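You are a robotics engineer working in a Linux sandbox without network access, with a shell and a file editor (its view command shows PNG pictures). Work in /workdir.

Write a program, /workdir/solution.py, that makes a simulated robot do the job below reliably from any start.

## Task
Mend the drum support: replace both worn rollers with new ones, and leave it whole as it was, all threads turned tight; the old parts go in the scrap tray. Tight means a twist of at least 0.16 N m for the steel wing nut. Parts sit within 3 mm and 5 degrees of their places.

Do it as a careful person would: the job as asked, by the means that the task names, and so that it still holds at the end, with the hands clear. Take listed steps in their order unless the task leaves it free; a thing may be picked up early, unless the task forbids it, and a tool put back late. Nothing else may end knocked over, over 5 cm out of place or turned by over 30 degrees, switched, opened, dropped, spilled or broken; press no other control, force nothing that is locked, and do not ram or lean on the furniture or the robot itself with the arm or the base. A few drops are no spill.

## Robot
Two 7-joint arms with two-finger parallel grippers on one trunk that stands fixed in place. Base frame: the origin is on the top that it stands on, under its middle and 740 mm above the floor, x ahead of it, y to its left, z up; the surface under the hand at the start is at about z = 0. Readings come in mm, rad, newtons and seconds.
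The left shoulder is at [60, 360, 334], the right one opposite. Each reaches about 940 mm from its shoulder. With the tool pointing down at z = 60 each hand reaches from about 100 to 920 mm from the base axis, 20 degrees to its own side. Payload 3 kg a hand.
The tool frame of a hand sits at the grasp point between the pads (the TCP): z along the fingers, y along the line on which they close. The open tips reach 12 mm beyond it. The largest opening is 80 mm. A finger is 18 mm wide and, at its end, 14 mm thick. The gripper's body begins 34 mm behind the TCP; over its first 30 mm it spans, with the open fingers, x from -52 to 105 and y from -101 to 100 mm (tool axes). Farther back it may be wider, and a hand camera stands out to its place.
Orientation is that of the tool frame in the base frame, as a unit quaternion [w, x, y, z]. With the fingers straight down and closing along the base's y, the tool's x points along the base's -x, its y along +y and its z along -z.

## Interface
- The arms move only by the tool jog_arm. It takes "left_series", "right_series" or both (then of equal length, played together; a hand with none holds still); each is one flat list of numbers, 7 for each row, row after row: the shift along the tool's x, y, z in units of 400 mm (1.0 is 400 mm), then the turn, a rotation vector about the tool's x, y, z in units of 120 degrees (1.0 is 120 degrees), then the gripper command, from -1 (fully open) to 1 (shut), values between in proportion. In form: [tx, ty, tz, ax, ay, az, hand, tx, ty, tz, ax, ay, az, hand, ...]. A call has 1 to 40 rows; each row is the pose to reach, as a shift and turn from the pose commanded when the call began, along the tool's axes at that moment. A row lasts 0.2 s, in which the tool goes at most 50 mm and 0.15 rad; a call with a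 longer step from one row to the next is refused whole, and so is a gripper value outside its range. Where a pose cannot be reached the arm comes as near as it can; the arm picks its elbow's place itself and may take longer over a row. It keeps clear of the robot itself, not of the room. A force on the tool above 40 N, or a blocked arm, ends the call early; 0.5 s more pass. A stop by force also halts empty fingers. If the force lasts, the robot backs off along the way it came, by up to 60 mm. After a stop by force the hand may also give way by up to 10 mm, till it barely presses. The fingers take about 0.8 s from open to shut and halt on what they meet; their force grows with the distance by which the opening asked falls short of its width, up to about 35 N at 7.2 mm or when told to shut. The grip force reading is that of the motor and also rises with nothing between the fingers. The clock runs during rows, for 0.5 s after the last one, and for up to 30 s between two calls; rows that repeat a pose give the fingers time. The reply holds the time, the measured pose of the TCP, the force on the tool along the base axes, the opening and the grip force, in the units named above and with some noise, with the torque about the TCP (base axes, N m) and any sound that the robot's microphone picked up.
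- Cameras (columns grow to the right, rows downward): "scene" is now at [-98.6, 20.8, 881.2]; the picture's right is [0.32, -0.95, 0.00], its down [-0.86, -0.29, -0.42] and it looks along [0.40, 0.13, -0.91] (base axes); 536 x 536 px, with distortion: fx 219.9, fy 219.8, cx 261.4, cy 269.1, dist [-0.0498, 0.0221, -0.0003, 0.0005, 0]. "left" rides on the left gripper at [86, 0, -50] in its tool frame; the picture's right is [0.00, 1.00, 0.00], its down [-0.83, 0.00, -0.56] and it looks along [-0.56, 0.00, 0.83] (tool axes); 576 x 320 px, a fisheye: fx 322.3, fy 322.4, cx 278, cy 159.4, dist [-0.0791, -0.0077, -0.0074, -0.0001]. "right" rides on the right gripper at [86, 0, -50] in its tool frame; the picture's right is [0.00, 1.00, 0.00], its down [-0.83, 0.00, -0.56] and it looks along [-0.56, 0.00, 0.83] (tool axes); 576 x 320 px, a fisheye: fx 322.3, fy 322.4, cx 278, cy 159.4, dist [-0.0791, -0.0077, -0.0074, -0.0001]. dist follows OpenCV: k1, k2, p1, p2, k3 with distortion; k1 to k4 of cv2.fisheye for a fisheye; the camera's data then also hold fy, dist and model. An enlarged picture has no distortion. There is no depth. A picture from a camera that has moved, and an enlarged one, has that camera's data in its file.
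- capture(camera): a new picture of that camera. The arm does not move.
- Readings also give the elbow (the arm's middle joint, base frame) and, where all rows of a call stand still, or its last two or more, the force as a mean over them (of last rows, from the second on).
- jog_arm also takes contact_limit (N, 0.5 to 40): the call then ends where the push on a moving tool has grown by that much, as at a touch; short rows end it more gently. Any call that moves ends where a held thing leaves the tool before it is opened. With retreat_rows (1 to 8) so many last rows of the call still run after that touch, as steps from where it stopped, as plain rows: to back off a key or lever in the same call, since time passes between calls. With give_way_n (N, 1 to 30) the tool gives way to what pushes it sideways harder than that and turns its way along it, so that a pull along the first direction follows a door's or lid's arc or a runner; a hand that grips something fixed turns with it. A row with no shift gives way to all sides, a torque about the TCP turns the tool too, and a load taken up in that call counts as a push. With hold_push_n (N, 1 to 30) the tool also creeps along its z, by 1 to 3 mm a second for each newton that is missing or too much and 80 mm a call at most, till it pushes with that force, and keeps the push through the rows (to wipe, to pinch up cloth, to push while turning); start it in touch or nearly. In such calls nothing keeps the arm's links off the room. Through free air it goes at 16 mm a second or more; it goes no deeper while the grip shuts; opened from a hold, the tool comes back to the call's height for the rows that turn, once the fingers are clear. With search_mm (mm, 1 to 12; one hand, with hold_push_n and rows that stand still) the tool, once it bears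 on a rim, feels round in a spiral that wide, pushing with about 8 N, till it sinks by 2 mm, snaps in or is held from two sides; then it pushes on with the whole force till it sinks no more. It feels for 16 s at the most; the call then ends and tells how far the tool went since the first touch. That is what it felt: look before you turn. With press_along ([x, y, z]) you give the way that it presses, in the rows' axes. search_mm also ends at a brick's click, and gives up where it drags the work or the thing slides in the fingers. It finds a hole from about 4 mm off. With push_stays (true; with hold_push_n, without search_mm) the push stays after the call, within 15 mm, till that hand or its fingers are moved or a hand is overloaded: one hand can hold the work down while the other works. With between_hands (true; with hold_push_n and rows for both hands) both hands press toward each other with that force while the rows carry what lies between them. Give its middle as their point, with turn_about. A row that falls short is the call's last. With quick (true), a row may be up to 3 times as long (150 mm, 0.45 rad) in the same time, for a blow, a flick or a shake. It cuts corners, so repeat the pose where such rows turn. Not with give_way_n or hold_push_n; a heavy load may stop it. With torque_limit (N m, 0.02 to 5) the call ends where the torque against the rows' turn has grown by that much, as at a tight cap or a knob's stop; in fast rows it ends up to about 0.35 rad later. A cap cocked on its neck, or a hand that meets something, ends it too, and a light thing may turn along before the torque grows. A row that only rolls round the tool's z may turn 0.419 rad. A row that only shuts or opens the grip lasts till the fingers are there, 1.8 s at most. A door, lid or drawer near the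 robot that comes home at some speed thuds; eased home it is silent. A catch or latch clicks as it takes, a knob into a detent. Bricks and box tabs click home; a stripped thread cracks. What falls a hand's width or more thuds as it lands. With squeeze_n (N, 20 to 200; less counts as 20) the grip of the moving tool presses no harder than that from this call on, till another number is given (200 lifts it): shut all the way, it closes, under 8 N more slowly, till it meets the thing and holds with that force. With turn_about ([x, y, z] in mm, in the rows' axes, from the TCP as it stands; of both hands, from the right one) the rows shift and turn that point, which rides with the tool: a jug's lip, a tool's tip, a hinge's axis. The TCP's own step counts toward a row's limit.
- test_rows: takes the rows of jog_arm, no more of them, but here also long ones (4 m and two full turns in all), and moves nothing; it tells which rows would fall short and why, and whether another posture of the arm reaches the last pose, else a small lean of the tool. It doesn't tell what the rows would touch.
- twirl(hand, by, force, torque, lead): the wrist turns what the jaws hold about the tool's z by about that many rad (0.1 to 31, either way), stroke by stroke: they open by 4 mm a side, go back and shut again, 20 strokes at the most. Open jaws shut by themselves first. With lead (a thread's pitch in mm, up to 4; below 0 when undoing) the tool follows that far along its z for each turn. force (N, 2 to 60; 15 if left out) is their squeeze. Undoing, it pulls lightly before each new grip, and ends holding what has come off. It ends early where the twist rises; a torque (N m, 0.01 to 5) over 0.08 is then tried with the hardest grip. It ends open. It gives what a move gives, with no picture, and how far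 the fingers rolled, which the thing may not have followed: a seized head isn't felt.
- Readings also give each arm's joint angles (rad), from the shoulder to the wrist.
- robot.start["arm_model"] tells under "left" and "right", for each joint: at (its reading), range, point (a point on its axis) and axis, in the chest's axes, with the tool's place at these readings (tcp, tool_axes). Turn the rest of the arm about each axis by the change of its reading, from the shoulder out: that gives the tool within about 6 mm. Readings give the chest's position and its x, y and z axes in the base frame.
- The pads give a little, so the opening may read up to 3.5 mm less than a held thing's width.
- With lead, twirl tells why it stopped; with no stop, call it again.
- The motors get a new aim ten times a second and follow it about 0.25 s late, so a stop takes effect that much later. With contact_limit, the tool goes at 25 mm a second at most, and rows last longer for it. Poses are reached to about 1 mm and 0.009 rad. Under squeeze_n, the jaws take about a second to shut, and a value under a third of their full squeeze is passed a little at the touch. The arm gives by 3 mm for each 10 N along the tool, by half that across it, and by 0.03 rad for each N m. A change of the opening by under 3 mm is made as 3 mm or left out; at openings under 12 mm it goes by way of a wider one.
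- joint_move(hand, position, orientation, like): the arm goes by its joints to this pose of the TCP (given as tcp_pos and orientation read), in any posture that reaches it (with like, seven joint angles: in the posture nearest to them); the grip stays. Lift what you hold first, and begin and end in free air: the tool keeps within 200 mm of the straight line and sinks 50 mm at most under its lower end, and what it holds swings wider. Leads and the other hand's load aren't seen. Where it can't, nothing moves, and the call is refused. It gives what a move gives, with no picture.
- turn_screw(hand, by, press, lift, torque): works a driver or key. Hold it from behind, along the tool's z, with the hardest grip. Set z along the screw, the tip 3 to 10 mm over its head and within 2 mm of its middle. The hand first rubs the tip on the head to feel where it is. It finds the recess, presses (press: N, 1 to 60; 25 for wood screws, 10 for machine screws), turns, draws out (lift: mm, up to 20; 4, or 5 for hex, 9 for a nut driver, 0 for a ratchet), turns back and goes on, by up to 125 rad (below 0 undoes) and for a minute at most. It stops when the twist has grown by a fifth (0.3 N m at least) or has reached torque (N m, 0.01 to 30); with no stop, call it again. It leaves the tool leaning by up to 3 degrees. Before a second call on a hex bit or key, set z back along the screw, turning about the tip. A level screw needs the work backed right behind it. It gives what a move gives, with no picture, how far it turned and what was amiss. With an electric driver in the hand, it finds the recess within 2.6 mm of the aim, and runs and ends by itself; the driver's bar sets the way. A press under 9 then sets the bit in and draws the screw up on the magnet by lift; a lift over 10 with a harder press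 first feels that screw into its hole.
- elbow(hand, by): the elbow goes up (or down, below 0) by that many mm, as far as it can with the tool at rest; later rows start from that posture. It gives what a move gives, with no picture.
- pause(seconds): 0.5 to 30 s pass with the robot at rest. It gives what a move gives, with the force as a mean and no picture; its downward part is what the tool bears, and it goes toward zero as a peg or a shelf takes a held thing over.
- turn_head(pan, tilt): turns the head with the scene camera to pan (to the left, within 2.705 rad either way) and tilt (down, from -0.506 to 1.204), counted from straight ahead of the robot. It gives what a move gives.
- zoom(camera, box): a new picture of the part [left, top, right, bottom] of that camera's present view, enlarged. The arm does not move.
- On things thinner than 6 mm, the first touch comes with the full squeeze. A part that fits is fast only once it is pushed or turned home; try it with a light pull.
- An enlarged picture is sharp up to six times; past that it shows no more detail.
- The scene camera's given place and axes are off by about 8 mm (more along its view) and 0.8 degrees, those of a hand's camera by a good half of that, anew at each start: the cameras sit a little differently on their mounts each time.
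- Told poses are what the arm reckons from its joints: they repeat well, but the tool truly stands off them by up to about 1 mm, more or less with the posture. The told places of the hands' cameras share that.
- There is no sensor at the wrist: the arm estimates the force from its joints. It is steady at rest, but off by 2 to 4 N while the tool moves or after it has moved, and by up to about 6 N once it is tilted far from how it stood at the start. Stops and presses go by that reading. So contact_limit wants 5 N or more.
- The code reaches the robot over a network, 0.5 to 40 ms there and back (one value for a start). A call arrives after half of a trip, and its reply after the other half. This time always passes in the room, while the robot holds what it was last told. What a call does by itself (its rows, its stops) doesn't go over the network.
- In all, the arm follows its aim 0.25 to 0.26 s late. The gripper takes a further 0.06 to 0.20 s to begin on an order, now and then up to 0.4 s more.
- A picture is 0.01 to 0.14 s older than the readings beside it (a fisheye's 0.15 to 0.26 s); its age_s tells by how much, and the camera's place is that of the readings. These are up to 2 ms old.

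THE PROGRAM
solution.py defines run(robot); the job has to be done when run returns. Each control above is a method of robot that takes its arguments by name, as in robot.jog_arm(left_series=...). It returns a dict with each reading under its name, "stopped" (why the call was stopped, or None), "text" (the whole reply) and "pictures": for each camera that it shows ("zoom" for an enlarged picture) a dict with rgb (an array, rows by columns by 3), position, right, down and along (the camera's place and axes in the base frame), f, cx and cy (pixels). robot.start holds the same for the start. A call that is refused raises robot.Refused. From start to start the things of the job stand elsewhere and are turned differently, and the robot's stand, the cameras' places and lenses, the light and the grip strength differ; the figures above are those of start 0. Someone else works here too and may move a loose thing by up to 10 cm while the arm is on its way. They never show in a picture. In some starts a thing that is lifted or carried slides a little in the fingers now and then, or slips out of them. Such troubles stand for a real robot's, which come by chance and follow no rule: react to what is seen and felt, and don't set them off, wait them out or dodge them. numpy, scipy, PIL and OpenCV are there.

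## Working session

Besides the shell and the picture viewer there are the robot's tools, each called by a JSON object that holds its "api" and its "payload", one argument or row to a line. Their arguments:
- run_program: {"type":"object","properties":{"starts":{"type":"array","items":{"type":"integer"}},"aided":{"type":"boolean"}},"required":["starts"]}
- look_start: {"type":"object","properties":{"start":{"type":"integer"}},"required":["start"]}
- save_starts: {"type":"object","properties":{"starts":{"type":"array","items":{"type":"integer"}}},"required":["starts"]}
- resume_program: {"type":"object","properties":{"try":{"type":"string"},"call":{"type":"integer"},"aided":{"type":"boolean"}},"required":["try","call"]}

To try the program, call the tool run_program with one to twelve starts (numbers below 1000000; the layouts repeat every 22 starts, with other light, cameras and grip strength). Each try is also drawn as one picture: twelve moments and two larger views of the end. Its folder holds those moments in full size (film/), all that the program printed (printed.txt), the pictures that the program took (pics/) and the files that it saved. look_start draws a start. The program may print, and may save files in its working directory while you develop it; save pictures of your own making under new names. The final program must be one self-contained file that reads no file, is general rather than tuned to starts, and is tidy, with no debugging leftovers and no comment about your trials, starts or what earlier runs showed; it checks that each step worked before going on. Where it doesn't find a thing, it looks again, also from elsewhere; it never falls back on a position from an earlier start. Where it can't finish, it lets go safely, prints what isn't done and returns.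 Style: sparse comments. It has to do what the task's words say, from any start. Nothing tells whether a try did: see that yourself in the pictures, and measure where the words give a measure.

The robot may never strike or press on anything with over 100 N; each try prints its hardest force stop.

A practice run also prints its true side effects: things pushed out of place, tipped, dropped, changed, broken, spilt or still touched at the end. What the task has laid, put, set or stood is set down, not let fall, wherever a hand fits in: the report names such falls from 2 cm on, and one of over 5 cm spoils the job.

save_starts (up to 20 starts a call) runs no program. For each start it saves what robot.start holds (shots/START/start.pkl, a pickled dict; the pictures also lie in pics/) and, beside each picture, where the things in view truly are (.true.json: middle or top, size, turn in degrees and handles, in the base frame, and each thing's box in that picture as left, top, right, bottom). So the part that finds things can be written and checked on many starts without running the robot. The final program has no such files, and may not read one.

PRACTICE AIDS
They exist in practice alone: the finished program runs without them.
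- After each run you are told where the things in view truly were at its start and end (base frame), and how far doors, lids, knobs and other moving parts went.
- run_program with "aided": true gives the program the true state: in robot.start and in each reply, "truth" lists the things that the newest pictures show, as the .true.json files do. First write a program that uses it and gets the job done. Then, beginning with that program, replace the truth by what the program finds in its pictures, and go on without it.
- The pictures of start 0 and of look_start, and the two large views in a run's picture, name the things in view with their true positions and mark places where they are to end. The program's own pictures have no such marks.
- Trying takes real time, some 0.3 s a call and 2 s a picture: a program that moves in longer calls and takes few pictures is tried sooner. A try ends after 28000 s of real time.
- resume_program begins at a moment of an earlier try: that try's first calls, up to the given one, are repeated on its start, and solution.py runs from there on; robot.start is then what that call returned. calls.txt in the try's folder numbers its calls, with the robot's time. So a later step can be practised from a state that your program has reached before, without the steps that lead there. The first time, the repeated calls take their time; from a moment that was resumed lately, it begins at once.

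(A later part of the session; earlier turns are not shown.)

```bash
cd /workdir && cat src/c_eyes.py
```

```text
# ---------------------------------------------------------------- looking

class Cameras:
    """Takes pictures with an arm's camera, or with the head's for None, and corrects them for how it sits."""

    def __init__(self, robot, arms):
        self.robot, self.errors, self.tables = robot, {}, {}
        self.first = {arm: self.view(robot.start["pictures"][self.name(arm)], arm) for arm in (None, *arms)}

    @staticmethod
    def name(arm):
        return arm.name if arm else "scene"

    def view(self, picture, arm):
        view = View(picture, arm.tcp, arm.axes, arm.width) if arm else View(picture)
        colour = table_colour(view.rgb, 0.02 if view.model else 0.25)
        if colour is None:
            colour = self.tables.get(arm, self.tables.get(None, np.zeros(3)))
        view.arm, view.table, self.tables[arm] = arm, colour, colour
        return view.corrected(self.errors.get(arm, np.zeros(6)))

    def capture(self, arm):
        return self.view(self.robot.capture(camera=self.name(arm))["pictures"][self.name(arm)], arm)

    def enlarge(self, arm, middle, half):
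        width, height = self.first[arm].rgb.shape[1::-1]
        u, v = int(np.clip(middle[0], half, width - 1 - half)), int(np.clip(middle[1], 40, height - 41))
        tall = min(half, v, height - 1 - v)
        reply = self.robot.zoom(camera=self.name(arm), box=[u - half, v - tall, u + half, v + tall])
        return self.view(reply["pictures"]["zoom"], arm)

    def zoom(self, arm, point, radius):
        """An enlarged picture of what lies within radius of the point."""
        first = self.first[arm]
        point = first.tcp + first.tool @ arm.axes.T @ (point - arm.tcp)
        lens = first.corrected(self.errors.get(arm, np.zeros(6)))
        return self.enlarge(arm, lens.project(point), int(np.clip(radius * lens.scale(point), 48, 159)))


class Eyes:
    """Moves the cameras about and keeps the room's picture of the things up to date."""

    def __init__(self, robot, room):
        self.room, self.cameras = room, Cameras(robot, room.arms)
        self.head_views, self.hand_views, self.rollers = [], [], []

    # ---- points of view

    def overview(self):
        """Pictures from the head of all of the table that the arms reach."""
        room = self.room
        for arm in room.arms:
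            room.park(arm)
        views = [self.cameras.capture(None)]
        near = np.min([flat_distance(room.ground, arm.chain.shoulder) for arm in room.arms], 0) < 850
        pixels = views[0].project(room.ground[near & (room.ground[:, 3] > 20), :3] * (1, 1, 0))
        low, size = pixels.min(0) - 8, np.ptp(pixels, axis=0) + 16
        tiles = np.ceil(size / 200)
        for tile in grid(*map(np.arange, tiles)):
            views.append(self.cameras.enlarge(None, low + (tile + 0.5) * size / tiles, int((size / tiles).max() / 2) + 8))
        return views

    def look_round(self, arm, point, height, count, radius=None, earlier=()):
        """Pictures of the point from several sides: wide ones, or enlarged to the radius."""
        room = self.room
        room.engage(arm)
        poses, off = outlooks(point, height, 0 if radius else 45)
        lenses = poses[:, :3] + tool_axes(poses) @ (86, 0, -50)
        probes = np.broadcast_to(point + ring(9, 5, 4), (len(poses), 4, 3))
        clear = unblocked(union(*room.solids()), probes, lenses[:, None], np.arange(14, 110, 4.0)).mean(1)
        views, yaws = [], list(earlier)
        for _ in range(count):
            apart = np.min([np.full(len(poses), 2.2)] + [np.abs(wrap(poses[:, 3] - yaw)) for yaw in yaws], 0)
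            try:
                room.travel(arm, room.rank(arm, poses, 80, bonus=25 * apart + 35 * clear - 0.25 * off), opening=80)
            except OutOfReach:
                break
            yaws.append(arm.pose[3])
            views.append(self.cameras.zoom(arm, point, radius) if radius else self.cameras.capture(arm))
        return views

    def look_with_either(self, point, height, count, radius=None):
        """As look_round, with the arm that is handier for it."""
        def bother(arm):
            return abs(flat_distance(point, arm.chain.shoulder) - 480) + 150 * arm.parked
        for arm in sorted(self.room.arms, key=bother):
            views = self.look_round(arm, point, height, count, radius)
            if views:
                return views
        return []

    def lookouts(self, start):
        """Points spread over the table, the nearest to start first."""
        ground = self.room.ground
        near = np.min([flat_distance(ground, arm.chain.shoulder) for arm in self.room.arms], 0) < 720
        points = ground[near & (ground[:, 3] > 110), :3] * (1, 1, 0)
        while len(points):
            point = points[flat_distance(points, start).argmin()]
            points = points[flat_distance(points, point) > 240]
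            yield point

    # ---- the things at the start

    def chart(self):
        """Find the things in the pictures so far, and name those that are missing."""
        room = self.room
        head_views = [view.corrected(self.cameras.errors.get(None, np.zeros(6))) for view in self.head_views]
        views, missing = head_views + self.hand_views, []
        room.ground = table_top(head_views)
        coarse = room.ground[:, :3] * (1, 1, 0)
        fine = (coarse[:, None] + grid([0, 8], [0, 8], [0])).reshape(-1, 3)
        yaws = np.arange(60) * PI / 30
        score, place, yaw = locate(views, SUPPORT_SWATCHES, fine, yaws)
        room.support = Support(place, yaw)
        if score < 0.72:
            missing.append("drum support")
        score, place, yaw = locate(views, TRAY_SWATCHES, fine, yaws[:30])
        room.tray = Tray(place, yaw) if score > 0.8 else None
        if not room.tray:
            missing.append("scrap tray")
        score, place, yaw = locate(views, LEAFLET_SWATCHES, coarse[(room.ground[:, 2] < 1) & (room.ground[:, 3] > 30)], yaws[30:])
        room.leaflet = Leaflet(place - 5 * heading(yaw + PI / 2), yaw) if score > 0.7 else None
        fine = fine[clearance(room.solids() + room.trunk, fine[:, None] + UP * 15) > 18]
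        self.rollers = []
        for _ in range(2):
            score, place, _ = locate(views[1:] or views, ROLLER_SWATCHES, fine, [0])
            if score > 0.66:
                self.rollers.append(place)
                fine = fine[flat_distance(fine, place) > 50]
        return missing + ["new roller"] * (2 - len(self.rollers))

    def survey(self):
        room = self.room
        self.head_views = [self.cameras.first[None]]
        self.chart()
        self.head_views = self.overview()
        missing = self.chart()
        for point in self.lookouts(room.support.centre):
            if not missing:
                break
            self.hand_views += self.look_with_either(point, 330, 2)
            missing = self.chart()
        if missing:
            raise Trouble("not to be found: " + ", ".join(missing))

    def align(self, support):
        """Turn the head's pictures so that they agree with where a hand has seen the support."""
        eye = self.head_views[0].position
        seen, true = (unit(each.centre + 60 * UP - eye) for each in (self.room.support, support))
        self.cameras.errors[None] = self.cameras.errors.get(None, np.zeros(6)) + np.r_[0, 0, 0, np.cross(seen, true)]
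        before = self.room.tray, self.rollers
        if self.chart():
            self.room.tray, self.rollers = before
        self.room.support = support

    def first_look(self, arm):
        support = self.room.support
        for _ in range(3):
            views = self.look_round(arm, support.centre + 60 * UP, 300, 1, earlier=[arm.pose[3]] * (not arm.parked))
            if views:
                places = support.centre + grid(span(64, 8), span(64, 8), [0])
                score, place, yaw = locate(views, SUPPORT_SWATCHES, places, support.yaw + span(0.1, 0.05))
                if score > 0.7:
                    return self.align(Support(place, yaw))

    def gauge(self, arm):
        """Look at both ends of the whole support, to learn where it and the hand's camera truly are.

        Returns the yaws of the wing nuts.
        """
        sights, yaws = [], {0: [], 1: []}
        for _ in range(2):
            for post, height in ((0, 185), (0, CRUISE), (1, CRUISE), (1, 185)):
                for view in self.look_round(arm, self.room.support.post(post) + 70 * UP, height, 1, 60, yaws[post]):
                    sights.append((view, post))
                    yaws[post].append(arm.pose[3])
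            if all(yaws.values()):
                support, error, score = calibrate(sights, self.room.support)
                if score > 0.45:
                    break
        else:
            raise Trouble(f"the {arm.name} hand's camera does not make out the support")
        arm.support, self.cameras.errors[arm] = support, error
        nuts = []
        for post in (0, 1):
            views = [view.corrected(error) for view, seen in sights if seen == post]
            centre = support.post(post) + UP * NUT.seat + NUT.shape.middle
            axes = match(views, NUT.shape, spin(np.arange(24) * PI / 24), centre, np.zeros((1, 3)), [0.5, 0.5, 0.5, 0.003, 0.003, 0.2])[0][1]
            nuts.append(math.atan2(axes[1, 0], axes[0, 0]))
        return nuts

    # ---- checks before and after a step

    def spot_tray(self, view):
        """Find the tray again, also where it has been moved."""
        room = self.room
        loads = [placed(arm.load.kind.shape.solid, *arm.carried(arm.pose)) for arm in room.arms if arm.load]

        def fit(place, yaw):
            return match([view], Tray.SHAPE, spin(yaw + span(0.08, 0.02)), place + Tray.SHAPE.middle, grid(span(20, 1.5), span(20, 1.5), [0]),
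                         [4, 4, 0.3, 0.003, 0.003, 0.05], loads, pitch=1.5, tries=5, finest=1.5)[0]
        found = fit(room.tray.centre, room.tray.yaw)
        if found[0] < 0.5:
            places = room.tray.centre + grid(span(136, 8), span(136, 8), [0])
            score, place, yaw = locate([view], TRAY_SWATCHES, places, np.arange(30) * PI / 30)
            found = max(found, fit(place, yaw), key=lambda result: result[0])
            if found[0] < 0.38:
                if score > 0.6:
                    room.move_tray(Tray(place, yaw))
                return False
        room.move_tray(Tray(found[2], math.atan2(found[1][1, 0], found[1][0, 0])))
        return True

    def visit_tray(self):
        """Take a close look at the tray. Returns the arm that hovers over it."""
        for height in (190, 260, 340):
            for view in self.look_with_either(self.room.tray.centre, height, 1):
                if self.spot_tray(view):
                    return view.arm
        raise Trouble("the scrap tray is not to be seen")

    def is_bare(self, arm, points):
        """Whether nothing lies on the table at the points, as far as the hand's camera sees them."""
        view = self.cameras.capture(arm)
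        solids = self.room.solids() + [placed(arm.load.kind.shape.solid, *arm.carried(arm.pose))]
        seen = view.shows(points, [lambda points, solid=solid: solid(points) - 4 for solid in solids])
        return (sample(tint(view, "table"), view.project(points))[seen] < 0.3).sum() < 3 + 0.1 * seen.sum()

    def spot(self, arm, part, play):
        """Find a standing part again within play of its place."""
        kind, solids = part.kind, self.room.solids([part])
        view = self.cameras.zoom(arm, part.centre, kind.reach + play + 8)
        yaws = [0] if kind.round else span(0.12, 0.02) if kind is BAR else span(PI / 2, 0.12)
        score, axes, place = match([view], kind.shape, spin(part.yaw + np.array(yaws)), part.centre,
                                   grid(span(play, 1.5), span(play, 1.5), [0]), [4, 4, 0.2, 0.003, 0.003, 0.1], solids)[0]
        if self.credit([view], kind, score, axes, place, solids) < 1:
            return False
        part.stand(at_height(place, part.place[2]), part.yaw + wrap(math.atan2(axes[1, 0], axes[0, 0]) - part.yaw, PI))
        return True

    def held(self, arm):
        """See how a standing part sits in the jaws, in case it has slid."""
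        kind, frame = arm.load.kind, spin(arm.pose[3])
        place, axes = arm.carried(arm.pose)
        centre = place + axes @ kind.shape.middle
        view = self.cameras.zoom(arm, centre, min(kind.reach + 14, 60))
        turns = rotation(np.outer(span(0.3, 0.1), frame[:, 1])) @ axes
        score, seen_axes, seen = match([view], kind.shape, turns, centre, grid(span(10, 1), span(2, 1), span(10, 1)) @ frame.T,
                                       [3, 1.5, 3, 0.01, 0.1, 0.03], pitch=0.6, frame=frame, finest=0.6, tries=4)[0]
        if score < 0.3:
            raise Setback(f"the {kind.name} does not sit in the jaws as it should")
        shift = frame @ ((seen - place) @ frame * (1, 0, 1))
        # One picture tells little along its line of sight, or along the bar.
        unsure = frame[:, 0] if kind is BAR else unit(centre - view.position)
        shift -= unsure * np.clip(0.7 * (shift @ unsure), -1.5, 1.5)
        pitch = Rotation.from_matrix(seen_axes @ axes.T).as_rotvec() @ frame[:, 1]
        arm.load.place, arm.load.axes = place + shift, rotation(frame[:, 1] * pitch * (abs(pitch) > 0.025)) @ axes
        arm.attach(arm.load)

    def whole(self, arm):
        """Whether both ends of the support look as they should, with black rollers."""
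        support, stack = arm.support, stack_shape()
        for post in (0, 1):
            views = self.look_round(arm, support.post(post) + 70 * UP, CRUISE, 1, 60)
            axes = spin(support.yaw + PI * (1 - post))
            _, score = fit_edges(lambda shift: [(view, stack, axes, support.post(post) + shift) for view in views], [1, 1, 1], (2, 1.5, 1.2))
            others = self.room.solids([part for part in self.room.mounted() if part.kind is NEW])
            if score < 0.35 or tinted(views, NEW, axes, support.post(post) + UP * NEW.seat, others) < 0.4:
                return False
        return True

    # ---- finding a part that has gone astray

    @staticmethod
    def credit(views, kind, score, axes, place, solids):
        """How believable a match is by its edges, its tint and its footing; 1 is enough."""
        points = place + kind.shape.points @ axes.T
        gap = min(points[:, 2].min(), clearance([*solids], points))
        share = tinted(views, kind, axes, place, solids) / (0.15 if kind is NUT else 0.4)
        return (score - 0.02 * max(abs(gap) - 4, 0)) * min(share, 1) / (0.35 if kind is NUT else 0.4)

    def others(self, part):
        """The points of known things that might pass for the part."""
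        room = self.room
        things = [other for other in room.resting([part]) if other.kind is part.kind] + [room.leaflet]
        return [thing.points() for thing in things if thing]

    def examine(self, views, part, centre, play, pitch):
        """The likeliest way in which the part lies within play of centre: credit, axes and place."""
        kind, solids = part.kind, self.room.solids([part])
        if kind is BAR:
            centre, yaw, slope = lie_of_bar(views, centre, self.others(part))
            angles = grid(yaw + span(0.03, 0.03), span(0.05, 0.05) - slope, np.arange(20) * PI / 10)
            turns = Rotation.from_euler("ZYX", angles).as_matrix()
            shifts = grid(span(16, 4), span(9, 3), span(12, 3)) @ spin(yaw).T
        else:
            turns = any_turns(kind)
            shifts = grid(span(play, 2 * pitch), span(play, 2 * pitch), span(min(play, 12), 2 * pitch))
        results = match(views, kind.shape, turns, centre, shifts, [5, 5, 5, 0.3, 0.3, 0.3], solids, pitch, 6, finest=min(pitch, 1.5))
        return max(((self.credit(views, kind, *result, solids), *result[1:]) for result in results), key=lambda result: result[0])

    def guesses(self, views, part):
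        """Where the views may show the part, likeliest first."""
        room, kind = self.room, part.kind
        solids = room.solids([part]) + room.trunk
        ground = room.ground[room.ground[:, 3] > 25, :3] * (1, 1, 0)
        places = (ground[:, None] + grid([0, 5.3, 10.7], [0, 5.3, 10.7], [20 if kind.lean else 10])).reshape(-1, 3)
        places = places[clearance(solids, places[:, None]) > 4]
        above = room.support.centre + grid(span(140, 5), span(65, 5) + 17, np.arange(28, 115, 7)) @ spin(room.support.yaw).T
        footing = clearance(solids, above[:, None] - UP * places[0, 2] * np.array([0, 1])[:, None])
        on_post = np.min([flat_distance(above, room.support.post(i)) for i in (0, 1)], 0) < 4
        places = np.vstack([places, above[on_post | (np.abs(footing) < 5)]])
        if views[0].arm:
            places = places[flat_distance(places, np.mean([view.tcp for view in views], 0)) < 300]
        results = []
        for vote, place in suspects(views, kind, places, self.others(part), solids)[:2 if kind is BAR else 7]:
            if all(np.linalg.norm(place - centre) > kind.reach for credit, centre in results if credit > 0.9):
                showing = [view for view in views if kind is BAR or view.shows(place[None], solids, start=14)[0]]
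                if showing:
                    credit, axes, found = self.examine(showing, part, place, *((28, 2.0) if kind.lean else (15, 1.5)))
                    results.append((credit * vote / 0.8, found + axes @ kind.shape.middle if credit > 0.6 else place))
        return [centre for credit, centre in sorted(results, key=lambda result: -result[0])]

    def inspect(self, part, centre, play):
        """Look closely for the part near centre, and take its pose if it is there."""
        room, kind = self.room, part.kind
        radius = None if kind is BAR else kind.reach + play + 8
        views = self.look_with_either(centre, max(CRUISE, centre[2] + 55) + 30 * (kind is BAR), 3, radius)
        if not views:
            return False
        credit, axes, place = self.examine(views, part, centre, play, 1.5 if kind.reach > 25 else 1.0)
        if credit < 1:
            return False
        part.lay(place, axes)
        part.lost, part.post = False, None
        if part.standing:
            floors = [z for z in (0, PLATE_TOP, Tray.FLOOR * room.tray.holds(part.place)) if abs(part.place[2] - z) < 3]
            part.stand(at_height(part.place, floors[-1] if floors else part.place[2]), part.yaw)
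            for post in [0.5] if kind is BAR else [0, 1]:
                if flat_distance(part.place, room.support.post(post)) < 4 and PLATE_TOP + 5 < part.place[2] < STUD_TOP - 3:
                    part.post = post
        return True

    def searches(self, start):
        yield self.look_with_either(start, 200, 3)
        yield self.overview()[1:]
        for point in self.lookouts(start):
            yield self.look_with_either(point, 200, 3)

    def find(self, part):
        """Search round the place where the part was last known, and then all over the table."""
        part.lost, tried = True, []
        for views in self.searches(at_height(part.place, 20)):
            guesses = self.guesses(views, part) if views else []
            for centre in [centre for centre in guesses if sum(np.linalg.norm(centre - old) < 12 for old in tried) < 2][:3]:
                tried.append(centre)
                if self.inspect(part, centre, 12):
                    return
        raise Trouble(f"the {part.kind.name} is not to be found")
```

```bash
cd /workdir && cat src/d_hands.py
```

```text
# ---------------------------------------------------------------- handling

class Hands:
    """Taking, carrying and placing the parts."""

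    def __init__(self, room, eyes):
        self.room, self.eyes = room, eyes

    # ---- taking hold

    def grip_poses(self, arm, part, kind, ignore=()):
        """Poses for holding a standing part in the usual way, best first."""
        yaws = None if kind.round else turns_of([part.yaw + FLAT, part.yaw - FLAT] if kind is NUT else [part.yaw], PI)
        below = self.room.mounted() if part.post is not None and not kind.lean else []
        return self.room.rank(arm, stances(part.place, kind, yaws), kind.opening, [part, *below, *ignore],
                              need=4 if part.post is None else 1.5)

    def can_take(self, arm, part, kind, ignore=()):
        return part.standing and len(self.grip_poses(arm, part, kind, ignore)) > 0

    @staticmethod
    def confirm_load(arm):
        kind = arm.load.kind
        if arm.stopped or abs(arm.width - kind.width) > 2.5:
            raise Setback(f"the {kind.name} is not safe in the hand: {arm.stopped or 'it has turned in the jaws'}")

    def close_on(self, arm, part, pose, width, play):
        """Come down to the pose and shut the jaws on a part of about that width."""
        opening = arm.opening
        part.lost, part.done = True, False
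        if arm.feel_down(pose[2], step=4, limit=8):
            self.room.snags[arm].append(pose)
            raise Setback(f"the hand met something on its way down to the {part.kind.name}")
        arm.grip(0)
        if abs(arm.width - width) > play or arm.width < 2.5:
            arm.grip(opening)
            raise Setback(f"the jaws missed the {part.kind.name}")
        part.lost = False

    def grasp(self, arm, part, pose):
        kind = part.kind
        self.close_on(arm, part, pose, kind.width, 2.5)
        square = wrap(pose[3] - FLAT - part.yaw, PI / 4) if kind is NUT else wrap(pose[3] - part.yaw, PI) * (kind is BAR)
        part.stand(pose[:3] - UP * kind.grip - heading(pose[3]) * (2.0 if pose[4] else 0.0), part.yaw + square)
        arm.attach(part)

    @staticmethod
    def lift(arm):
        """Raise the held part clear of everything."""
        part = arm.load
        hang = -(arm.load_points() @ arm.aim_axes[2]).min()
        if not arm.move(at_height(arm.pose, max(hover(arm.pose)[2], STUD_TOP + 14 + hang)), step=8 if part.post is not None else 15):
            raise Setback(f"the {part.kind.name} does not come up: {arm.stopped}")
        part.post = None

    def take(self, arm, part, kind):
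        self.room.engage(arm)
        if part.post is None:
            self.take_loose(arm, part, kind)
        elif kind is NUT:
            self.unscrew(arm, part)
        else:
            part.place = at_height(arm.support.post(part.post), part.place[2])
            pose = self.room.travel(arm, self.grip_poses(arm, part, kind), kind.opening)
            arm.move(at_height(pose, pose[2] + 24), step=12)
            self.grasp(arm, part, pose)
        self.lift(arm)
        self.confirm_load(arm)

    def take_loose(self, arm, part, kind):
        for _ in range(4):
            pose = self.room.travel(arm, self.grip_poses(arm, part, kind), kind.opening)
            place, yaw = part.place.copy(), part.yaw
            for play in (24, 6):
                if not self.eyes.spot(arm, part, play):
                    part.lost = True
                    raise Setback(f"the {kind.name} is not where it was")
                turned = 0 if kind.round else wrap(part.yaw - yaw, PI)
                if flat_distance(part.place, place) > 12 or abs(turned) > 0.2:
                    break
                aim = stances(part.place, kind, [pose[3] + turned])[0]
                arm.move(at_height(aim, arm.pose[2]), at_height(aim, part.place[2] + kind.height + 32), step=20, rest=2)
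            else:
                return self.grasp(arm, part, aim)
        raise Setback(f"the {kind.name} does not keep still")

    def rough_ways(self, arm, part, ignore=()):
        """Clear ways to take a part however it lies: the pose, the opening, and a pose to draw it out to."""
        room, rows = self.room, rough_grips(part)
        slides = np.vstack([np.zeros(3), *(ring(radius, 0, 8) for radius in (12, 25, 40))]) + 2 * UP
        for row in room.rank(arm, rows, rows[:, 5], ignore, rows[:, 6])[:30]:
            pose, opening = row[:5], row[5]
            if room.way_gap(hand_points(opening, 9), [hover(pose), pose], ignore) > 1:
                body = np.vstack([hand_points(opening - 8, 12), (part.points() - pose[:3]) @ tool_axes(pose)])
                for out in pose + np.pad(slides, ((0, 0), (0, 2))):
                    if room.way_gap(body, [at_height(pose, out[2]), out, hover(out)], [part, *ignore]) > -2:
                        yield pose, opening, out
                        break

    def take_rough(self, arm, part):
        """True if this arm has taken the part."""
        for _, (pose, opening, out) in zip(range(6), self.rough_ways(arm, part)):
            self.room.engage(arm)
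            try:
                self.room.travel(arm, [pose], opening)
            except OutOfReach:
                continue
            arm.move(at_height(pose, min(arm.pose[2], max(pose[2], part.points()[:, 2].max()) + 25)), step=15)
            self.close_on(arm, part, pose, opening / 2, opening / 2 - 1)
            arm.attach(part)
            arm.move(at_height(pose, out[2]), out, step=5)
            self.lift(arm)
            return True
        return False

    # ---- letting go

    @staticmethod
    def release(arm, opening):
        arm.load = None
        arm.grip(opening)
        arm.move(at_height(arm.pose, arm.pose[2] + 24), step=8)
        arm.move(at_height(arm.pose, max(CRUISE, arm.pose[2])))

    @staticmethod
    def lower(arm, z):
        """Lower the held part till it bears. Return how far above z that was."""
        for _ in range(4):
            before = arm.pose[2]
            if not arm.feel_down(z - 5) or arm.pose[2] < z + 2.5 or arm.pose[2] > before - 2.2:
                break
            arm.move(at_height(arm.pose, arm.pose[2] + 1.5))
        arm.stopped = None
        return arm.tcp[2] - z

    def set_down(self, arm, pose, floor, opening):
        part = arm.load
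        if not arm.move(at_height(pose, arm.pose[2]), at_height(pose, pose[2] + 36), step=20):
            raise Setback(f"the {part.kind.name} met something on its way down")
        high = self.lower(arm, pose[2])
        part.place, part.axes = arm.carried(pose)
        part.lost = not part.standing or abs(high) > 6
        if not part.lost:
            part.stand(at_height(part.place, floor), part.yaw)
        self.release(arm, opening)

    def set_aside(self, arm, takers=()):
        """Put the held part on a bare spot, as near to upright as can be, where the takers (arm, kind) can have it."""
        room, part = self.room, arm.load
        kind, yaw = part.kind, arm.pose[3]
        part.place, part.axes = arm.carried(arm.pose)
        lean = arm.pose[4] if part.standing else righting(part, *arm.pose[3:])[0]
        opening = min(80, max(kind.opening, arm.width + 16))
        load, hand = (points @ tool_axes([0, 0, 0, 0, lean]).T for points in (arm.load_points(), hand_points(arm.width, 20)))
        foot = at_height((load.min(0) + load.max(0)) / 2, min(load[:, 2].min(), hand[:, 2].min()))
        along, doubts = yaw + wrap(room.support.yaw - yaw, PI), 0
        for yaws in np.array([[along], [yaw], [yaw + 0.8], [yaw - 0.8]]) if kind is BAR else [np.arange(-5.0, 5.0, PI / 24)]:
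            outline = (load - foot) @ spin(yaws[0]).T if kind is BAR else ring(kind.reach + 12 * (not part.standing), 10)
            for spot in room.bare_spots(outline, [arm, *(taker for taker, _ in takers)]):
                poses = room.rank(arm, np.column_stack([spot - spin(yaws) @ foot, yaws, np.full(len(yaws), lean)]), opening)
                if not len(poses):
                    continue
                there = Part(kind, spot, part.yaw + poses[0, 3] - yaw)
                if not all(self.can_take(taker, there, way) for taker, way in takers):
                    continue
                try:
                    pose = room.travel(arm, poses[:1])
                except OutOfReach:
                    continue
                if doubts == 5 or self.eyes.is_bare(arm, spot + np.vstack([outline * (1, 1, 0), grid(span(36, 6), span(36, 6), [0])])):
                    return self.set_down(arm, pose, 0.0, opening)
                doubts += 1
        raise Trouble(f"there is no room on the table for the {kind.name}")

    def free(self, arm):
        """Put down safely whatever the hand holds, and take the hand out from among the things."""
        part = arm.load
        if part:
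            for _ in range(2):
                if arm.load and part.post is None:
                    with suppress(Trouble):
                        self.lift(arm)
                        self.set_aside(arm)
            if arm.load:
                self.lower(arm, 15)
                part.place, part.axes = arm.carried(arm.pose)
                self.release(arm, min(80, max(part.kind.opening, arm.width + 12)))
            part.lost = True
        if arm.pose[2] < CRUISE - 3:
            arm.move(hover(arm.pose), step=10)

    # ---- putting parts on the posts

    def thread(self, arm, place, seat, yaw):
        """Lower the held part over the post at place till its foot is at seat."""
        part = arm.load
        for _ in range(3):
            self.eyes.held(arm)
            pose = np.array([0, 0, 0, yaw, np.clip(righting(part, *arm.pose[3:])[0], arm.pose[4] - 0.3, arm.pose[4] + 0.3)])
            pose[:3] = place - arm.carried(pose)[0]
            goal, top = pose[2] + seat, pose[2] + STUD_TOP + 5
            arm.move(at_height(pose, max(arm.pose[2], top)), at_height(pose, top), step=8)
            for feels in range(4):
                self.confirm_load(arm)
                if abs(self.lower(arm, goal)) < (3.5 if part.kind is NUT else 5.5):
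                    return self.confirm_load(arm)
                if feels < 3:
                    arm.play([arm.pose] * 3, 0, hold_push_n=7, search_mm=5, press_along=(arm.aim_axes.T @ -UP).tolist())
                    arm.move(np.array([*arm.pose[:2], arm.pose[2] + 1, *pose[3:]]))
            arm.move(at_height(arm.pose, top + 12), step=8, rest=2)
            arm.trim()
        raise Setback(f"the {part.kind.name} does not go on")

    def put_on(self, arm, part, post):
        room, kind = self.room, part.kind
        place = arm.support.post(post)
        there = Part(kind, place + UP * kind.seat, arm.support.yaw, post)
        poses = self.grip_poses(arm, there, kind)
        if kind is BAR:
            flipped = np.cos(part.yaw + poses[:, 3] - arm.pose[3] - there.yaw) < 0
            poses = poses[np.argsort(flipped, kind="stable")]
        pose = room.travel(arm, poses)
        self.thread(arm, place, kind.seat, pose[3])
        part.stand(there.place, there.yaw)
        part.post, part.done = post, True
        self.release(arm, kind.opening)

    # ---- the wing nuts

    def roll_range(self, arm, place):
        """The widest run of yaws through which the hand can turn over a post."""
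        poses = stances(at_height(place, NUT.seat), NUT, np.arange(-5.2, 5.2, 0.05))
        room, gap = self.room.check(arm, poses, hand_points(60, 25), self.room.solids(self.room.mounted()))
        good = np.concatenate([[0], (room > 0.1) & (gap > 5), [0]])
        runs = np.flatnonzero(np.diff(good)).reshape(-1, 2)
        if not len(runs):
            return np.zeros(2)
        first, end = runs[np.diff(runs).argmax()]
        return poses[[first, end - 1], 3]

    def over_nut(self, arm, place, grip_yaw, opening=None):
        """Go over a post at that yaw or its opposite. Return the pose, and the lower end of a half turn that holds it."""
        low, high = self.roll_range(arm, place)
        starts = np.arange(low, high - PI, 0.02)
        into = (grip_yaw - starts) % PI
        scores = np.minimum(np.minimum(starts - low, high - PI - starts), 0.4) + np.minimum(into, 1.7) - 3 * np.maximum(into - 2.9, 0)
        order = np.argsort(-scores)
        pose = self.room.travel(arm, stances(place, NUT, (starts + into)[order]), opening)
        return pose, starts[order][np.abs((starts + into)[order] - pose[3]) < 0.01][0]

    def turn_nut(self, arm, yaw, **options):
        """Roll the hand to yaw, following the thread. True if nothing stopped it."""
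        nut, before = arm.load, arm.pose[3]
        free = arm.move(arm.pose + (yaw - before) * np.array([0, 0, THREAD_PITCH / (2 * PI), 1, 0]), **options)
        turned = arm.pose[3] - before
        nut.stand(nut.place + UP * turned * THREAD_PITCH / (2 * PI), nut.yaw + turned)
        return free

    def swing_back(self, arm, yaw):
        """Let go of the nut, roll to yaw and grip it again."""
        pose = stances(arm.load.place, NUT, [yaw])[0]
        rows = np.vstack([arm.pose, between(arm.pose, pose, 5, 0.4)])
        half = len(rows) // 2 + 1
        if not (arm.play(rows[:half], 56) and arm.play([*rows[half:], pose, pose], [56] * (len(rows) - half + 1) + [0])):
            raise Setback("the hand was stopped at a wing nut")
        self.confirm_load(arm)
        arm.attach(arm.load)

    def unscrew(self, arm, nut):
        nut.place = at_height(arm.support.post(nut.post), nut.place[2])
        pose, start = self.over_nut(arm, nut.place, nut.yaw + FLAT, 56)
        arm.move(at_height(pose, pose[2] + 24), step=12)
        self.grasp(arm, nut, pose)
        for stroke in range(20):
            self.turn_nut(arm, start + PI, turn=0.39 if stroke else 0.2)
            self.confirm_load(arm)
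            if nut.place[2] > NUT.seat + 7:
                pose, z = arm.pose, arm.tcp[2]
                arm.move(at_height(pose, pose[2] + 4), rest=2)
                if arm.tcp[2] - z > 2.2:
                    return
                arm.move(pose)
            self.swing_back(arm, start)
        raise Setback("a wing nut does not come off")

    def screw_on(self, arm, nut, post):
        place = arm.support.post(post)
        grip = arm.support.yaw + arm.pose[3] - nut.yaw
        pose, start = self.over_nut(arm, place + UP * NUT.seat, grip)
        self.thread(arm, place, NUT.seat + 9, pose[3])
        nut.stand(place + UP * (NUT.seat + 9), arm.support.yaw)
        nut.post, stalls = post, 0
        while nut.place[2] > NUT.seat - 3 and stalls < 3:
            left = nut.place[2] - NUT.seat
            if self.turn_nut(arm, start, turn=0.39 if left > 1.6 else 0.06, torque_limit=0.8):
                self.confirm_load(arm)
                self.swing_back(arm, start + PI)
            elif nut.place[2] < NUT.seat + 1:
                nut.done = True
                return self.release(arm, 56)
            else:
                stalls += 1
        raise Setback("a wing nut does not come tight")

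    # ---- the scrap tray

    def tray_poses(self, arm):
        """Poses for standing a roller in a free end of the tray."""
        tray = self.room.tray
        inside = [part for part in self.room.resting() if tray.holds(part.centre)]
        spots = tray.centre + grid([-38, -34, -30, 30, 34, 38] if inside else [-35, 35], [0], [Tray.FLOOR]) @ spin(tray.yaw).T
        space = clearance([tray.solid()] + [part.solid() for part in inside], spots[:, None] + WORN.shape.points)
        poses = [stances(spot, upright(WORN), np.arange(-5.0, 5.0, PI / 36)) for spot in spots]
        space = np.repeat(space, len(poses[0]))
        return self.room.rank(arm, np.vstack(poses)[space > 2], WORN.width + 8, bonus=3 * np.minimum(space[space > 2], 8))

    def into_tray(self, arm):
        room, part = self.room, arm.load
        for _ in range(4):
            tray = room.tray
            pose = room.travel(arm, self.tray_poses(arm))
            if not self.eyes.spot_tray(self.eyes.cameras.capture(arm)):
                self.set_aside(arm, [(arm, upright(WORN))])
                return self.eyes.visit_tray()
            if flat_distance(room.tray.centre, tray.centre) < 2 and abs(wrap(room.tray.yaw - tray.yaw, PI)) < 0.03:
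                self.eyes.held(arm)
                pose[:3] += pose[:3] - UP * WORN.grip - arm.carried(pose)[0]
                self.set_down(arm, pose, Tray.FLOOR, WORN.width + 8)
                part.done = not part.lost
                return
        raise Setback("the scrap tray does not keep still")
```

```bash
cd /workdir && cat src/e_job.py dev/trace.py dev/drops.py dev/rep.py dev/ed.py
```

```text
# ---------------------------------------------------------------- the job

Step = namedtuple("Step", "text action")


class Job:
    def __init__(self, robot):
        self.room = Room([Arm(robot, "left"), Arm(robot, "right")])
        self.eyes = Eyes(robot, self.room)
        self.hands = Hands(self.room, self.eyes)
        self.worker, self.checked = None, False
        self.worn, self.fittings = [], []

    def prepare(self):
        room, eyes = self.room, self.eyes
        eyes.survey()
        far, near = sorted(room.arms, key=lambda arm: -flat_distance(room.support.centre, arm.chain.shoulder))
        eyes.first_look(far)
        eyes.gauge(far)
        eyes.align(far.support)
        yaws = eyes.gauge(near)
        support = room.support = near.support
        nuts = [Part(NUT, support.post(i) + UP * NUT.seat, yaws[i], i) for i in (0, 1)]
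        bar = Part(BAR, support.centre + UP * BAR.seat, support.yaw, 0.5)
        sleeves, self.worn = ([Part(kind, support.post(i) + UP * kind.seat, 0.0, i) for i in (0, 1)] for kind in (SLEEVE, WORN))
        new = [Part(NEW, place) for place in eyes.rollers]
        room.parts = [*nuts, bar, *sleeves, *self.worn, *new]
        self.fittings = [*zip(new, (0, 1)), *zip(sleeves, (0, 1)), (bar, 0.5), *zip(nuts, (0, 1))]
        eyes.visit_tray()
        self.worker = max(room.arms, key=lambda arm: self.fitness(arm, new))

    def fitness(self, arm, new):
        """How much of the job this arm can do alone."""
        hands, posts = self.hands, [self.room.support.post(i) for i in (0, 1)]
        turns = min(np.ptp(hands.roll_range(arm, post)) for post in posts) > 1.25 * PI
        reaches = sum(hands.can_take(arm, part, NEW) for part in new) + 2 * (len(hands.tray_poses(arm)) > 0)
        return 100 * turns + reaches - flat_distance(np.array(posts), arm.chain.shoulder).max() / 300

    def taker(self, part):
        """The arm that is to put the part in its place, and the way in which it holds it."""
        if part.kind is not WORN:
            return self.worker, part.kind
        return self.worker if len(self.hands.tray_poses(self.worker)) else self.room.other(self.worker), upright(WORN)

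    # ---- steps

    def remove(self, part):
        taker = self.taker(part)
        self.hands.take(self.worker, part, part.kind)
        self.hands.set_aside(self.worker, [taker])

    def shift(self, part, depth=0):
        """Move a loose part to where its taker can have it, turning it toward upright."""
        hands, taker = self.hands, self.taker(part)
        arms = taker[0], self.room.other(taker[0])
        for arm in arms:
            for kind in (upright(part.kind), part.kind):
                if hands.can_take(arm, part, kind):
                    hands.take(arm, part, kind)
                    return hands.set_aside(arm, [taker])
        for arm in arms:
            if hands.take_rough(arm, part):
                hands.set_aside(arm, [taker])
                part.lost = True
                return self.eyes.inspect(part, part.centre, 16)
        if part.kind is WORN and self.room.tray.holds(part.centre):
            part.done = True
        else:
            self.make_room(part, depth)

    def make_room(self, part, depth):
        """Move away what keeps the hands from a part."""
        room = self.room
        near = [other for other in room.resting([part]) if other.solid()(part.points()).min() < 70]
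        mounted = sorted(room.mounted(), key=lambda other: -other.place[2])
        groups = [[other] for other in near if other.post is None and depth < 2] + [near + mounted] * bool(set(near) & set(mounted))
        for group in groups:
            if any(next(self.hands.rough_ways(arm, part, group), None) for arm in room.arms):
                return self.remove(mounted[0]) if len(group) > 1 else self.shift(group[0], depth + 1)
        raise Trouble(f"no hand can get at the {part.kind.name}")

    def scrap(self, part):
        arm, kind = self.taker(part)
        if not self.hands.can_take(arm, part, kind):
            return self.shift(part)
        self.hands.take(arm, part, kind)
        self.hands.into_tray(arm)

    def fit(self, part, post):
        hands, arm, kind = self.hands, self.worker, part.kind
        if not hands.can_take(arm, part, kind):
            arm, there = self.room.other(arm), Part(kind, self.room.support.post(post) + UP * kind.seat, 0.0, post)
            if not (kind is NEW and hands.can_take(arm, part, kind) and hands.can_take(arm, there, kind)):
                return self.shift(part)
        hands.take(arm, part, kind)
        if kind is NUT:
            hands.screw_on(arm, part, post)
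        else:
            hands.put_on(arm, part, post)

    def check(self):
        """Look over the finished work."""
        room, eyes = self.room, self.eyes
        if not (eyes.whole(self.worker) or eyes.whole(room.other(self.worker))):
            raise Trouble("the support does not look as it should")
        for part in self.worn:
            arm = eyes.visit_tray()
            if part.standing and not eyes.spot(arm, part, 12):
                eyes.find(part)
            part.done = room.tray.holds(part.centre)
        self.checked = all(part.done for part in self.worn)

    def steps(self):
        """What is still to do, in its order."""
        room = self.room
        for part in room.parts:
            if part.lost:
                yield Step(f"find the {part.kind.name}", partial(self.eyes.find, part))
            elif part.post is None and not part.done and (part.place[2] > 1 or not part.standing):
                yield Step(f"stand the {part.kind.name} on the table", partial(self.shift, part))
        lowest = min([part.place[2] for part in room.mounted() if not part.done], default=np.inf)
        for part in sorted(room.mounted(), key=lambda part: -part.place[2]):
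            if not part.done or part.place[2] > lowest + 3:
                yield Step(f"take off the {part.kind.name}", partial(self.remove, part))
        for part in self.worn:
            if not part.done:
                yield Step("put the worn roller in the scrap tray", partial(self.scrap, part))
        for part, post in self.fittings:
            if not part.done:
                yield Step(f"fit the {part.kind.name}", partial(self.fit, part, post))
        if not self.checked:
            yield Step("check the work", self.check)

    def work(self):
        self.prepare()
        setbacks = 0
        for _ in range(70):
            step = next(self.steps(), None)
            if step is None:
                return
            print("Next:", step.text)
            try:
                step.action()
            except Setback as setback:
                print("Setback:", setback)
                setbacks += 1
                if setbacks == 14:
                    break
                for arm in self.room.arms:
                    self.hands.free(arm)
        raise Trouble("too much has gone wrong")

    def withdraw(self):
        for action in (self.hands.free, self.room.park):
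            for arm in self.room.arms:
                try:
                    action(arm)
                except Trouble as trouble:
                    print("While withdrawing:", trouble)


def run(robot):
    job = Job(robot)
    try:
        job.work()
        print("The drum support is mended.")
    except (Trouble, robot.Refused) as trouble:
        print(f"Stopped: {trouble}.")
        print("Not done:", "; ".join(step.text for step in job.steps()) if job.fittings else "the whole job")
    if job.room.support:
        job.withdraw()


# ================================================================ practice tracing
import json, pickle, time as _time
LOG, _STATE = [], {}
NAMES = {"wing nut": "steel wing nut", "tie bar": "tie bar", "sleeve": "spacer sleeve", "worn roller": "worn roller", "new roller": "new roller"}
_log = open('trace.txt', 'w')
def say(*a):
    print(*a, file=_log, flush=True)
def R(x, n=1):
    return np.round(np.asarray(x, float), n).tolist()

class Spy:
    def __init__(self, robot):
        self._r, self.start, self.Refused, self.n, self.truth, self.pics = robot, robot.start, robot.Refused, 0, {}, 0
    def __getattr__(self, name):
        f = getattr(self._r, name)
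        def call(**k):
            self.n += 1
            try:
                r = f(**k)
            except self.Refused as e:
                say('  REFUSED', self.n, name, e); raise
            if r.get('truth'): self.truth = r['truth']
            elif r.get('pictures'): self.truth = []
            if r.get('stopped') and not ("on the row's line" in r['stopped'] or 'torque grew' in r['stopped']): say('  stop', self.n, r['stopped'][:150])
            if name == 'test_rows' and 'fall short' in r['text']: say('  test', self.n, r['text'][:160])
            for line in r.get('text', '').split('\n'):
                if any(w in line for w in ('sound', 'heard', 'thud', 'crack', 'click')): say('  SOUND', self.n, line[:120])
            if 'torque_limit' in k and r.get('stopped'): say('  torque', r['left_wrist_torque'][2], r['right_wrist_torque'][2], r['stopped'][:18])
            return r
        return call

def truth_of(kind, near):
    T = [t for t in (SPY.truth or []) if t['name'] == NAMES[kind.name] and 'centre' in t]
    return min(T, key=lambda t: np.linalg.norm(np.array(t['centre']) - near), default=None)

def versus(part):
    t = truth_of(part.kind, part.centre)
    own = f"{R(part.centre)} tilt {math.degrees(math.acos(min(1, part.axes[2, 2]))):.0f}"
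    return own + (f" err {R(part.centre - t['centre'])} true tilt {t['tilt']}" if t else '')

def wrap_method(cls, name, after):
    f = cls.__dict__[name]; static = isinstance(f, staticmethod); f = f.__func__ if static else f
    def g(*a, **k):
        r = f(*a, **k); after(r, *a, **k); return r
    setattr(cls, name, staticmethod(g) if static else g)

def wrap_function(name, after):
    f = globals()[name]
    def g(*a, **k):
        r = f(*a, **k); after(r, *a, **k); return r
    globals()[name] = g

def _view(r, self, picture, arm):
    if 'SPY' in globals() and hasattr(self, 'first'):
        LOG.append(dict(n=SPY.n, arm=arm and arm.name, tcp=arm and arm.tcp.tolist(), axes=arm and arm.axes.tolist(), width=arm and arm.width, error=self.errors.get(arm, np.zeros(6)).tolist(), truth=SPY.truth))
        json.dump(LOG, open('log.json', 'w'))
wrap_method(Cameras, 'view', _view)
wrap_function('locate', lambda r, views, sw, *a: say('  locate', sw[0][0], round(r[0], 2), R(r[1][:2], 0), round(math.degrees(r[2]))))
wrap_function('calibrate', lambda r, *a: say('  calibrate', SPY.n, R(r[0].centre), R(r[1][:3]), R(np.degrees(r[1][3:]), 2), round(r[2], 2)))
wrap_function('match', lambda r, *a, **k: _STATE.update(score=round(r[0][0], 2)))
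wrap_function('tinted', lambda r, *a, **k: _STATE.update(tint=round(float(r), 2)))
wrap_function('fit_edges', lambda r, *a, **k: _STATE.update(edges=round(r[1], 2)))
wrap_method(Eyes, 'gauge', lambda r, s, arm: say('  nut yaws', R(np.degrees(wrap(np.array(r) - arm.support.yaw, PI)))))
wrap_method(Eyes, 'spot_tray', lambda r, s, *a: say('  tray', SPY.n, r, _STATE.get('score'), R(s.room.tray.centre[:2]), round(math.degrees(s.room.tray.yaw), 1)))
wrap_method(Eyes, 'spot', lambda r, s, arm, part, play: say('  spot', SPY.n, r, _STATE['score'], _STATE['tint'], versus(part)))
wrap_method(Eyes, 'held', lambda r, s, arm: say('  held', SPY.n, _STATE['score'], R((arm.load.place - arm.aim) @ spin(arm.pose[3]) + UP * arm.load.kind.grip), versus(arm.load)))
wrap_method(Eyes, 'is_bare', lambda r, *a: r or say('  NOT BARE', SPY.n))
wrap_method(Eyes, 'whole', lambda r, *a: say('  whole', SPY.n, r, _STATE['edges'], _STATE['tint']))
wrap_method(Eyes, 'examine', lambda r, s, views, part, c, play, pitch: say('  examine', SPY.n, len(views), R(c, 0), 'credit', round(r[0], 2), R(r[2] + r[1] @ part.kind.shape.middle, 0), 'tilt', round(math.degrees(math.acos(min(1, r[1][2, 2]))))))
wrap_method(Eyes, 'inspect', lambda r, s, part, *a: say('  inspect', SPY.n, r, versus(part), 'post', part.post))
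wrap_method(Hands, 'lower', lambda r, arm, z: say('  lower', SPY.n, round(r, 1)))
wrap_method(Hands, 'close_on', lambda r, s, arm, part, pose, *a: say('  closed', SPY.n, arm.name, R(pose, 2), arm.width))
wrap_method(Hands, 'screw_on', lambda r, s, arm, nut, post: say('  tight at', SPY.n, round(nut.place[2], 2)))
_print, _run = print, run
def print(*a, **k):
    if 'file' in k: return _print(*a, **k)
    say(SPY.n, *a)
    if a[0] != 'Next:': _print(SPY.n, *a)
def run(robot):
    global SPY
    SPY = Spy(robot)
    return (globals().get('experiment') or _run)(SPY)

# ================================================================ practice: let go of carried parts on purpose
DROP_CHANCE, DROP_MOST, DROP_KINDS = 0.3, 5, None
_play, _drops = Arm.play, []
def _dropping_play(self, poses, openings, **options):
    poses = np.array(poses, float)
    rng = _STATE.setdefault('rng', np.random.default_rng(int(abs(SPY.start['left_tcp_pos'][0]) * 10) + 1))
    part = self.load
    rising = part and poses[-1, 2] > self.pose[2] + 15
    going = part and np.linalg.norm(poses[-1, :2] - self.pose[:2]) > 60
    if (rising or going) and not options and np.all(np.array(openings) == 0) and len(_drops) < DROP_MOST \
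            and (DROP_KINDS is None or part.kind.name in DROP_KINDS) and rng.random() < DROP_CHANCE / 2:
        k = int(rng.integers(max(1, len(poses) // 3), len(poses) + 1)) if rising else int(rng.integers(1, min(len(poses), 6) + 1))
        _drops.append(part)
        wide = min(80, self.width + 8)
        say('  DROP', SPY.n, part.kind.name, R(poses[k - 1], 0))
        self.load = None
        _play(self, [*poses[:k], poses[k - 1]], [0] * (k - 1) + [wide] * 2)
        self.load = part
        jog = self.robot.jog_arm
        self.robot.jog_arm = lambda **kw: dict(jog(**kw), stopped='stopped in row 1: the held thing left the tool')
        try:
            return _play(self, [poses[k - 1]], 0)
        finally:
            del self.robot.jog_arm
    return _play(self, poses, openings, **options)
Arm.play = _dropping_play
import sys,json,re,glob,os,numpy as np
def report(run,verbose=False):
    T=open(run+'/trace.txt').read().split('\n'); out=[]; lows={}
    def low(k,v): lows[k]=min(lows.get(k,9),v)
    for t in T:
        w=t.split()
        if not w: continue
        if w[0]=='spot' and w[2]=='True': low('spot',float(w[3]))
        elif w[0]=='held': low('held',float(w[2]))
        elif w[0]=='tray' and w[2]=='True': low('tray',float(w[3]))
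        elif w[0]=='whole' and w[2]=='True': low('whole',float(w[3]))
        elif w[0]=='calibrate': low('cal',float(w[-1]))
        elif w[0]=='lower':
            if abs(float(w[2]))>2.0: out.append(t)
        elif w[0]=='tight':
            if not 80.4<float(w[-1])<81.3: out.append(t)
        elif w[0] in('locate','closed','nut','torque') or 'Next:' in t and not re.search('find|stand',t) or 'it sank' in t or 'is mended' in t: pass
        elif w[0]=='examine' and not verbose: pass
        else: out.append(t)
    moved=[]
    if os.path.exists(run+'/log.json'):
        first={}
        for l in json.load(open(run+'/log.json')):
            for t in l['truth'] or []:
                if t['name'] in('scrap tray','drum support leaflet','idler pulley') and 'centre' in t:
                    c=np.array(t['centre']); f=first.setdefault(t['name'],c)
                    if np.linalg.norm(c-f)>2.5: moved.append((l['n'],t['name'],(c-f).tolist())); first[t['name']]=c
    print('==',run,lows,'MOVED '+str(moved) if moved else '')
    for t in out: print('   ',t.strip()[:170])
if __name__=='__main__':
    for p in sys.argv[1:]:
        if p!='-v':
            for run in sorted(glob.glob(f'runs/{p}*'),key=lambda r:(r[:8],int(r.split('start')[1]))): report(run,'-v' in sys.argv)
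def sub(f,a,b,n=1):
    f={'A':'src/a_core.py','B':'src/b_arms.py','P':'src/b_plan.py','V':'src/c_view.py','C':'src/c_tint.py','E':'src/c_eyes.py','H':'src/d_hands.py','J':'src/e_job.py','T':'dev/trace.py'}.get(f,f)
    s=open(f).read(); assert s.count(a)==n,(f,a,s.count(a)); open(f,'w').write(s.replace(a,b))
def cut(f,a,z,b):
    f={'A':'src/a_core.py','B':'src/b_arms.py','P':'src/b_plan.py','V':'src/c_view.py','C':'src/c_tint.py','E':'src/c_eyes.py','H':'src/d_hands.py','J':'src/e_job.py','T':'dev/trace.py'}.get(f,f)
    s=open(f).read(); i=s.index(a); j=s.index(z,i+1) if z else len(s); open(f,'w').write(s[:i]+b+s[j:])
```

```bash
cd /workdir && cat runs/028_start14/trace.txt; tail -45 runs/028_start14/calls.txt | cut -c1-220; ls runs/028_start14
```

```text
  locate blue 0.89 [308.0, 258.0] 270
  locate red 0.93 [429.0, 541.0] 98
  locate -table 0.99 [510.0, 195.0] 263
  locate black 0.81 [397.0, -200.0] 0
  locate black 0.74 [170.0, 192.0] 0
  locate blue 0.91 [308.0, 259.0] 270
  locate red 0.98 [426.0, 541.0] 99
  locate -table 1.0 [512.0, 196.0] 263
  locate black 1.0 [169.0, 192.0] 0
  locate black 1.0 [399.0, -200.0] 0
  test 10 right hand would fall short: row 4 (row 4: the arm would meet the other arm; short by 3.0 mm and 0.0 rad; no clear posture reaches the last pose from here; it d
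  test 11 right hand would fall short: row 4 (row 4: the arm would meet the other arm; short by 3.0 mm and 0.0 rad; no clear posture reaches the last pose from here; it d
  locate blue 0.9 [311.0, 265.0] 270
  locate blue 0.91 [311.0, 266.0] 270
  locate red 0.97 [431.0, 550.0] 100
  locate -table 1.0 [516.0, 204.0] 263
  locate black 1.0 [402.0, -194.0] 0
  locate black 1.0 [171.0, 199.0] 0
35 Stopped: the right hand's camera does not make out the support.
35 Not done: the whole job
36 While withdrawing: the right arm finds no way to its next place
1 1.6 s test_rows
2 3.9 s jog_arm
3 4.0 s test_rows
4 7.3 s jog_arm
5 7.3 s capture
6 7.3 s zoom
7 7.4 s zoom
8 7.4 s zoom
9 7.5 s zoom
10 11.6 s test_rows
11 11.7 s test_rows
12 11.7 s test_rows
13 16.0 s jog_arm
14 16.0 s capture
15 20.5 s elbow
16 20.6 s test_rows
17 23.1 s jog_arm
18 23.1 s zoom
19 24.4 s elbow
20 24.4 s test_rows
21 30.0 s jog_arm
22 31.3 s jog_arm
23 31.3 s zoom
24 32.4 s elbow
25 37.7 s elbow
26 43.0 s elbow
27 43.0 s test_rows
28 46.8 s jog_arm
29 46.8 s zoom
30 47.0 s test_rows
31 52.5 s jog_arm
32 53.8 s jog_arm
33 53.8 s zoom
34 54.8 s elbow
35 60.2 s elbow
36 65.2 s elbow
calls.txt
film
film.png
log.json
pics
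printed.txt
solution.py
trace.txt
```

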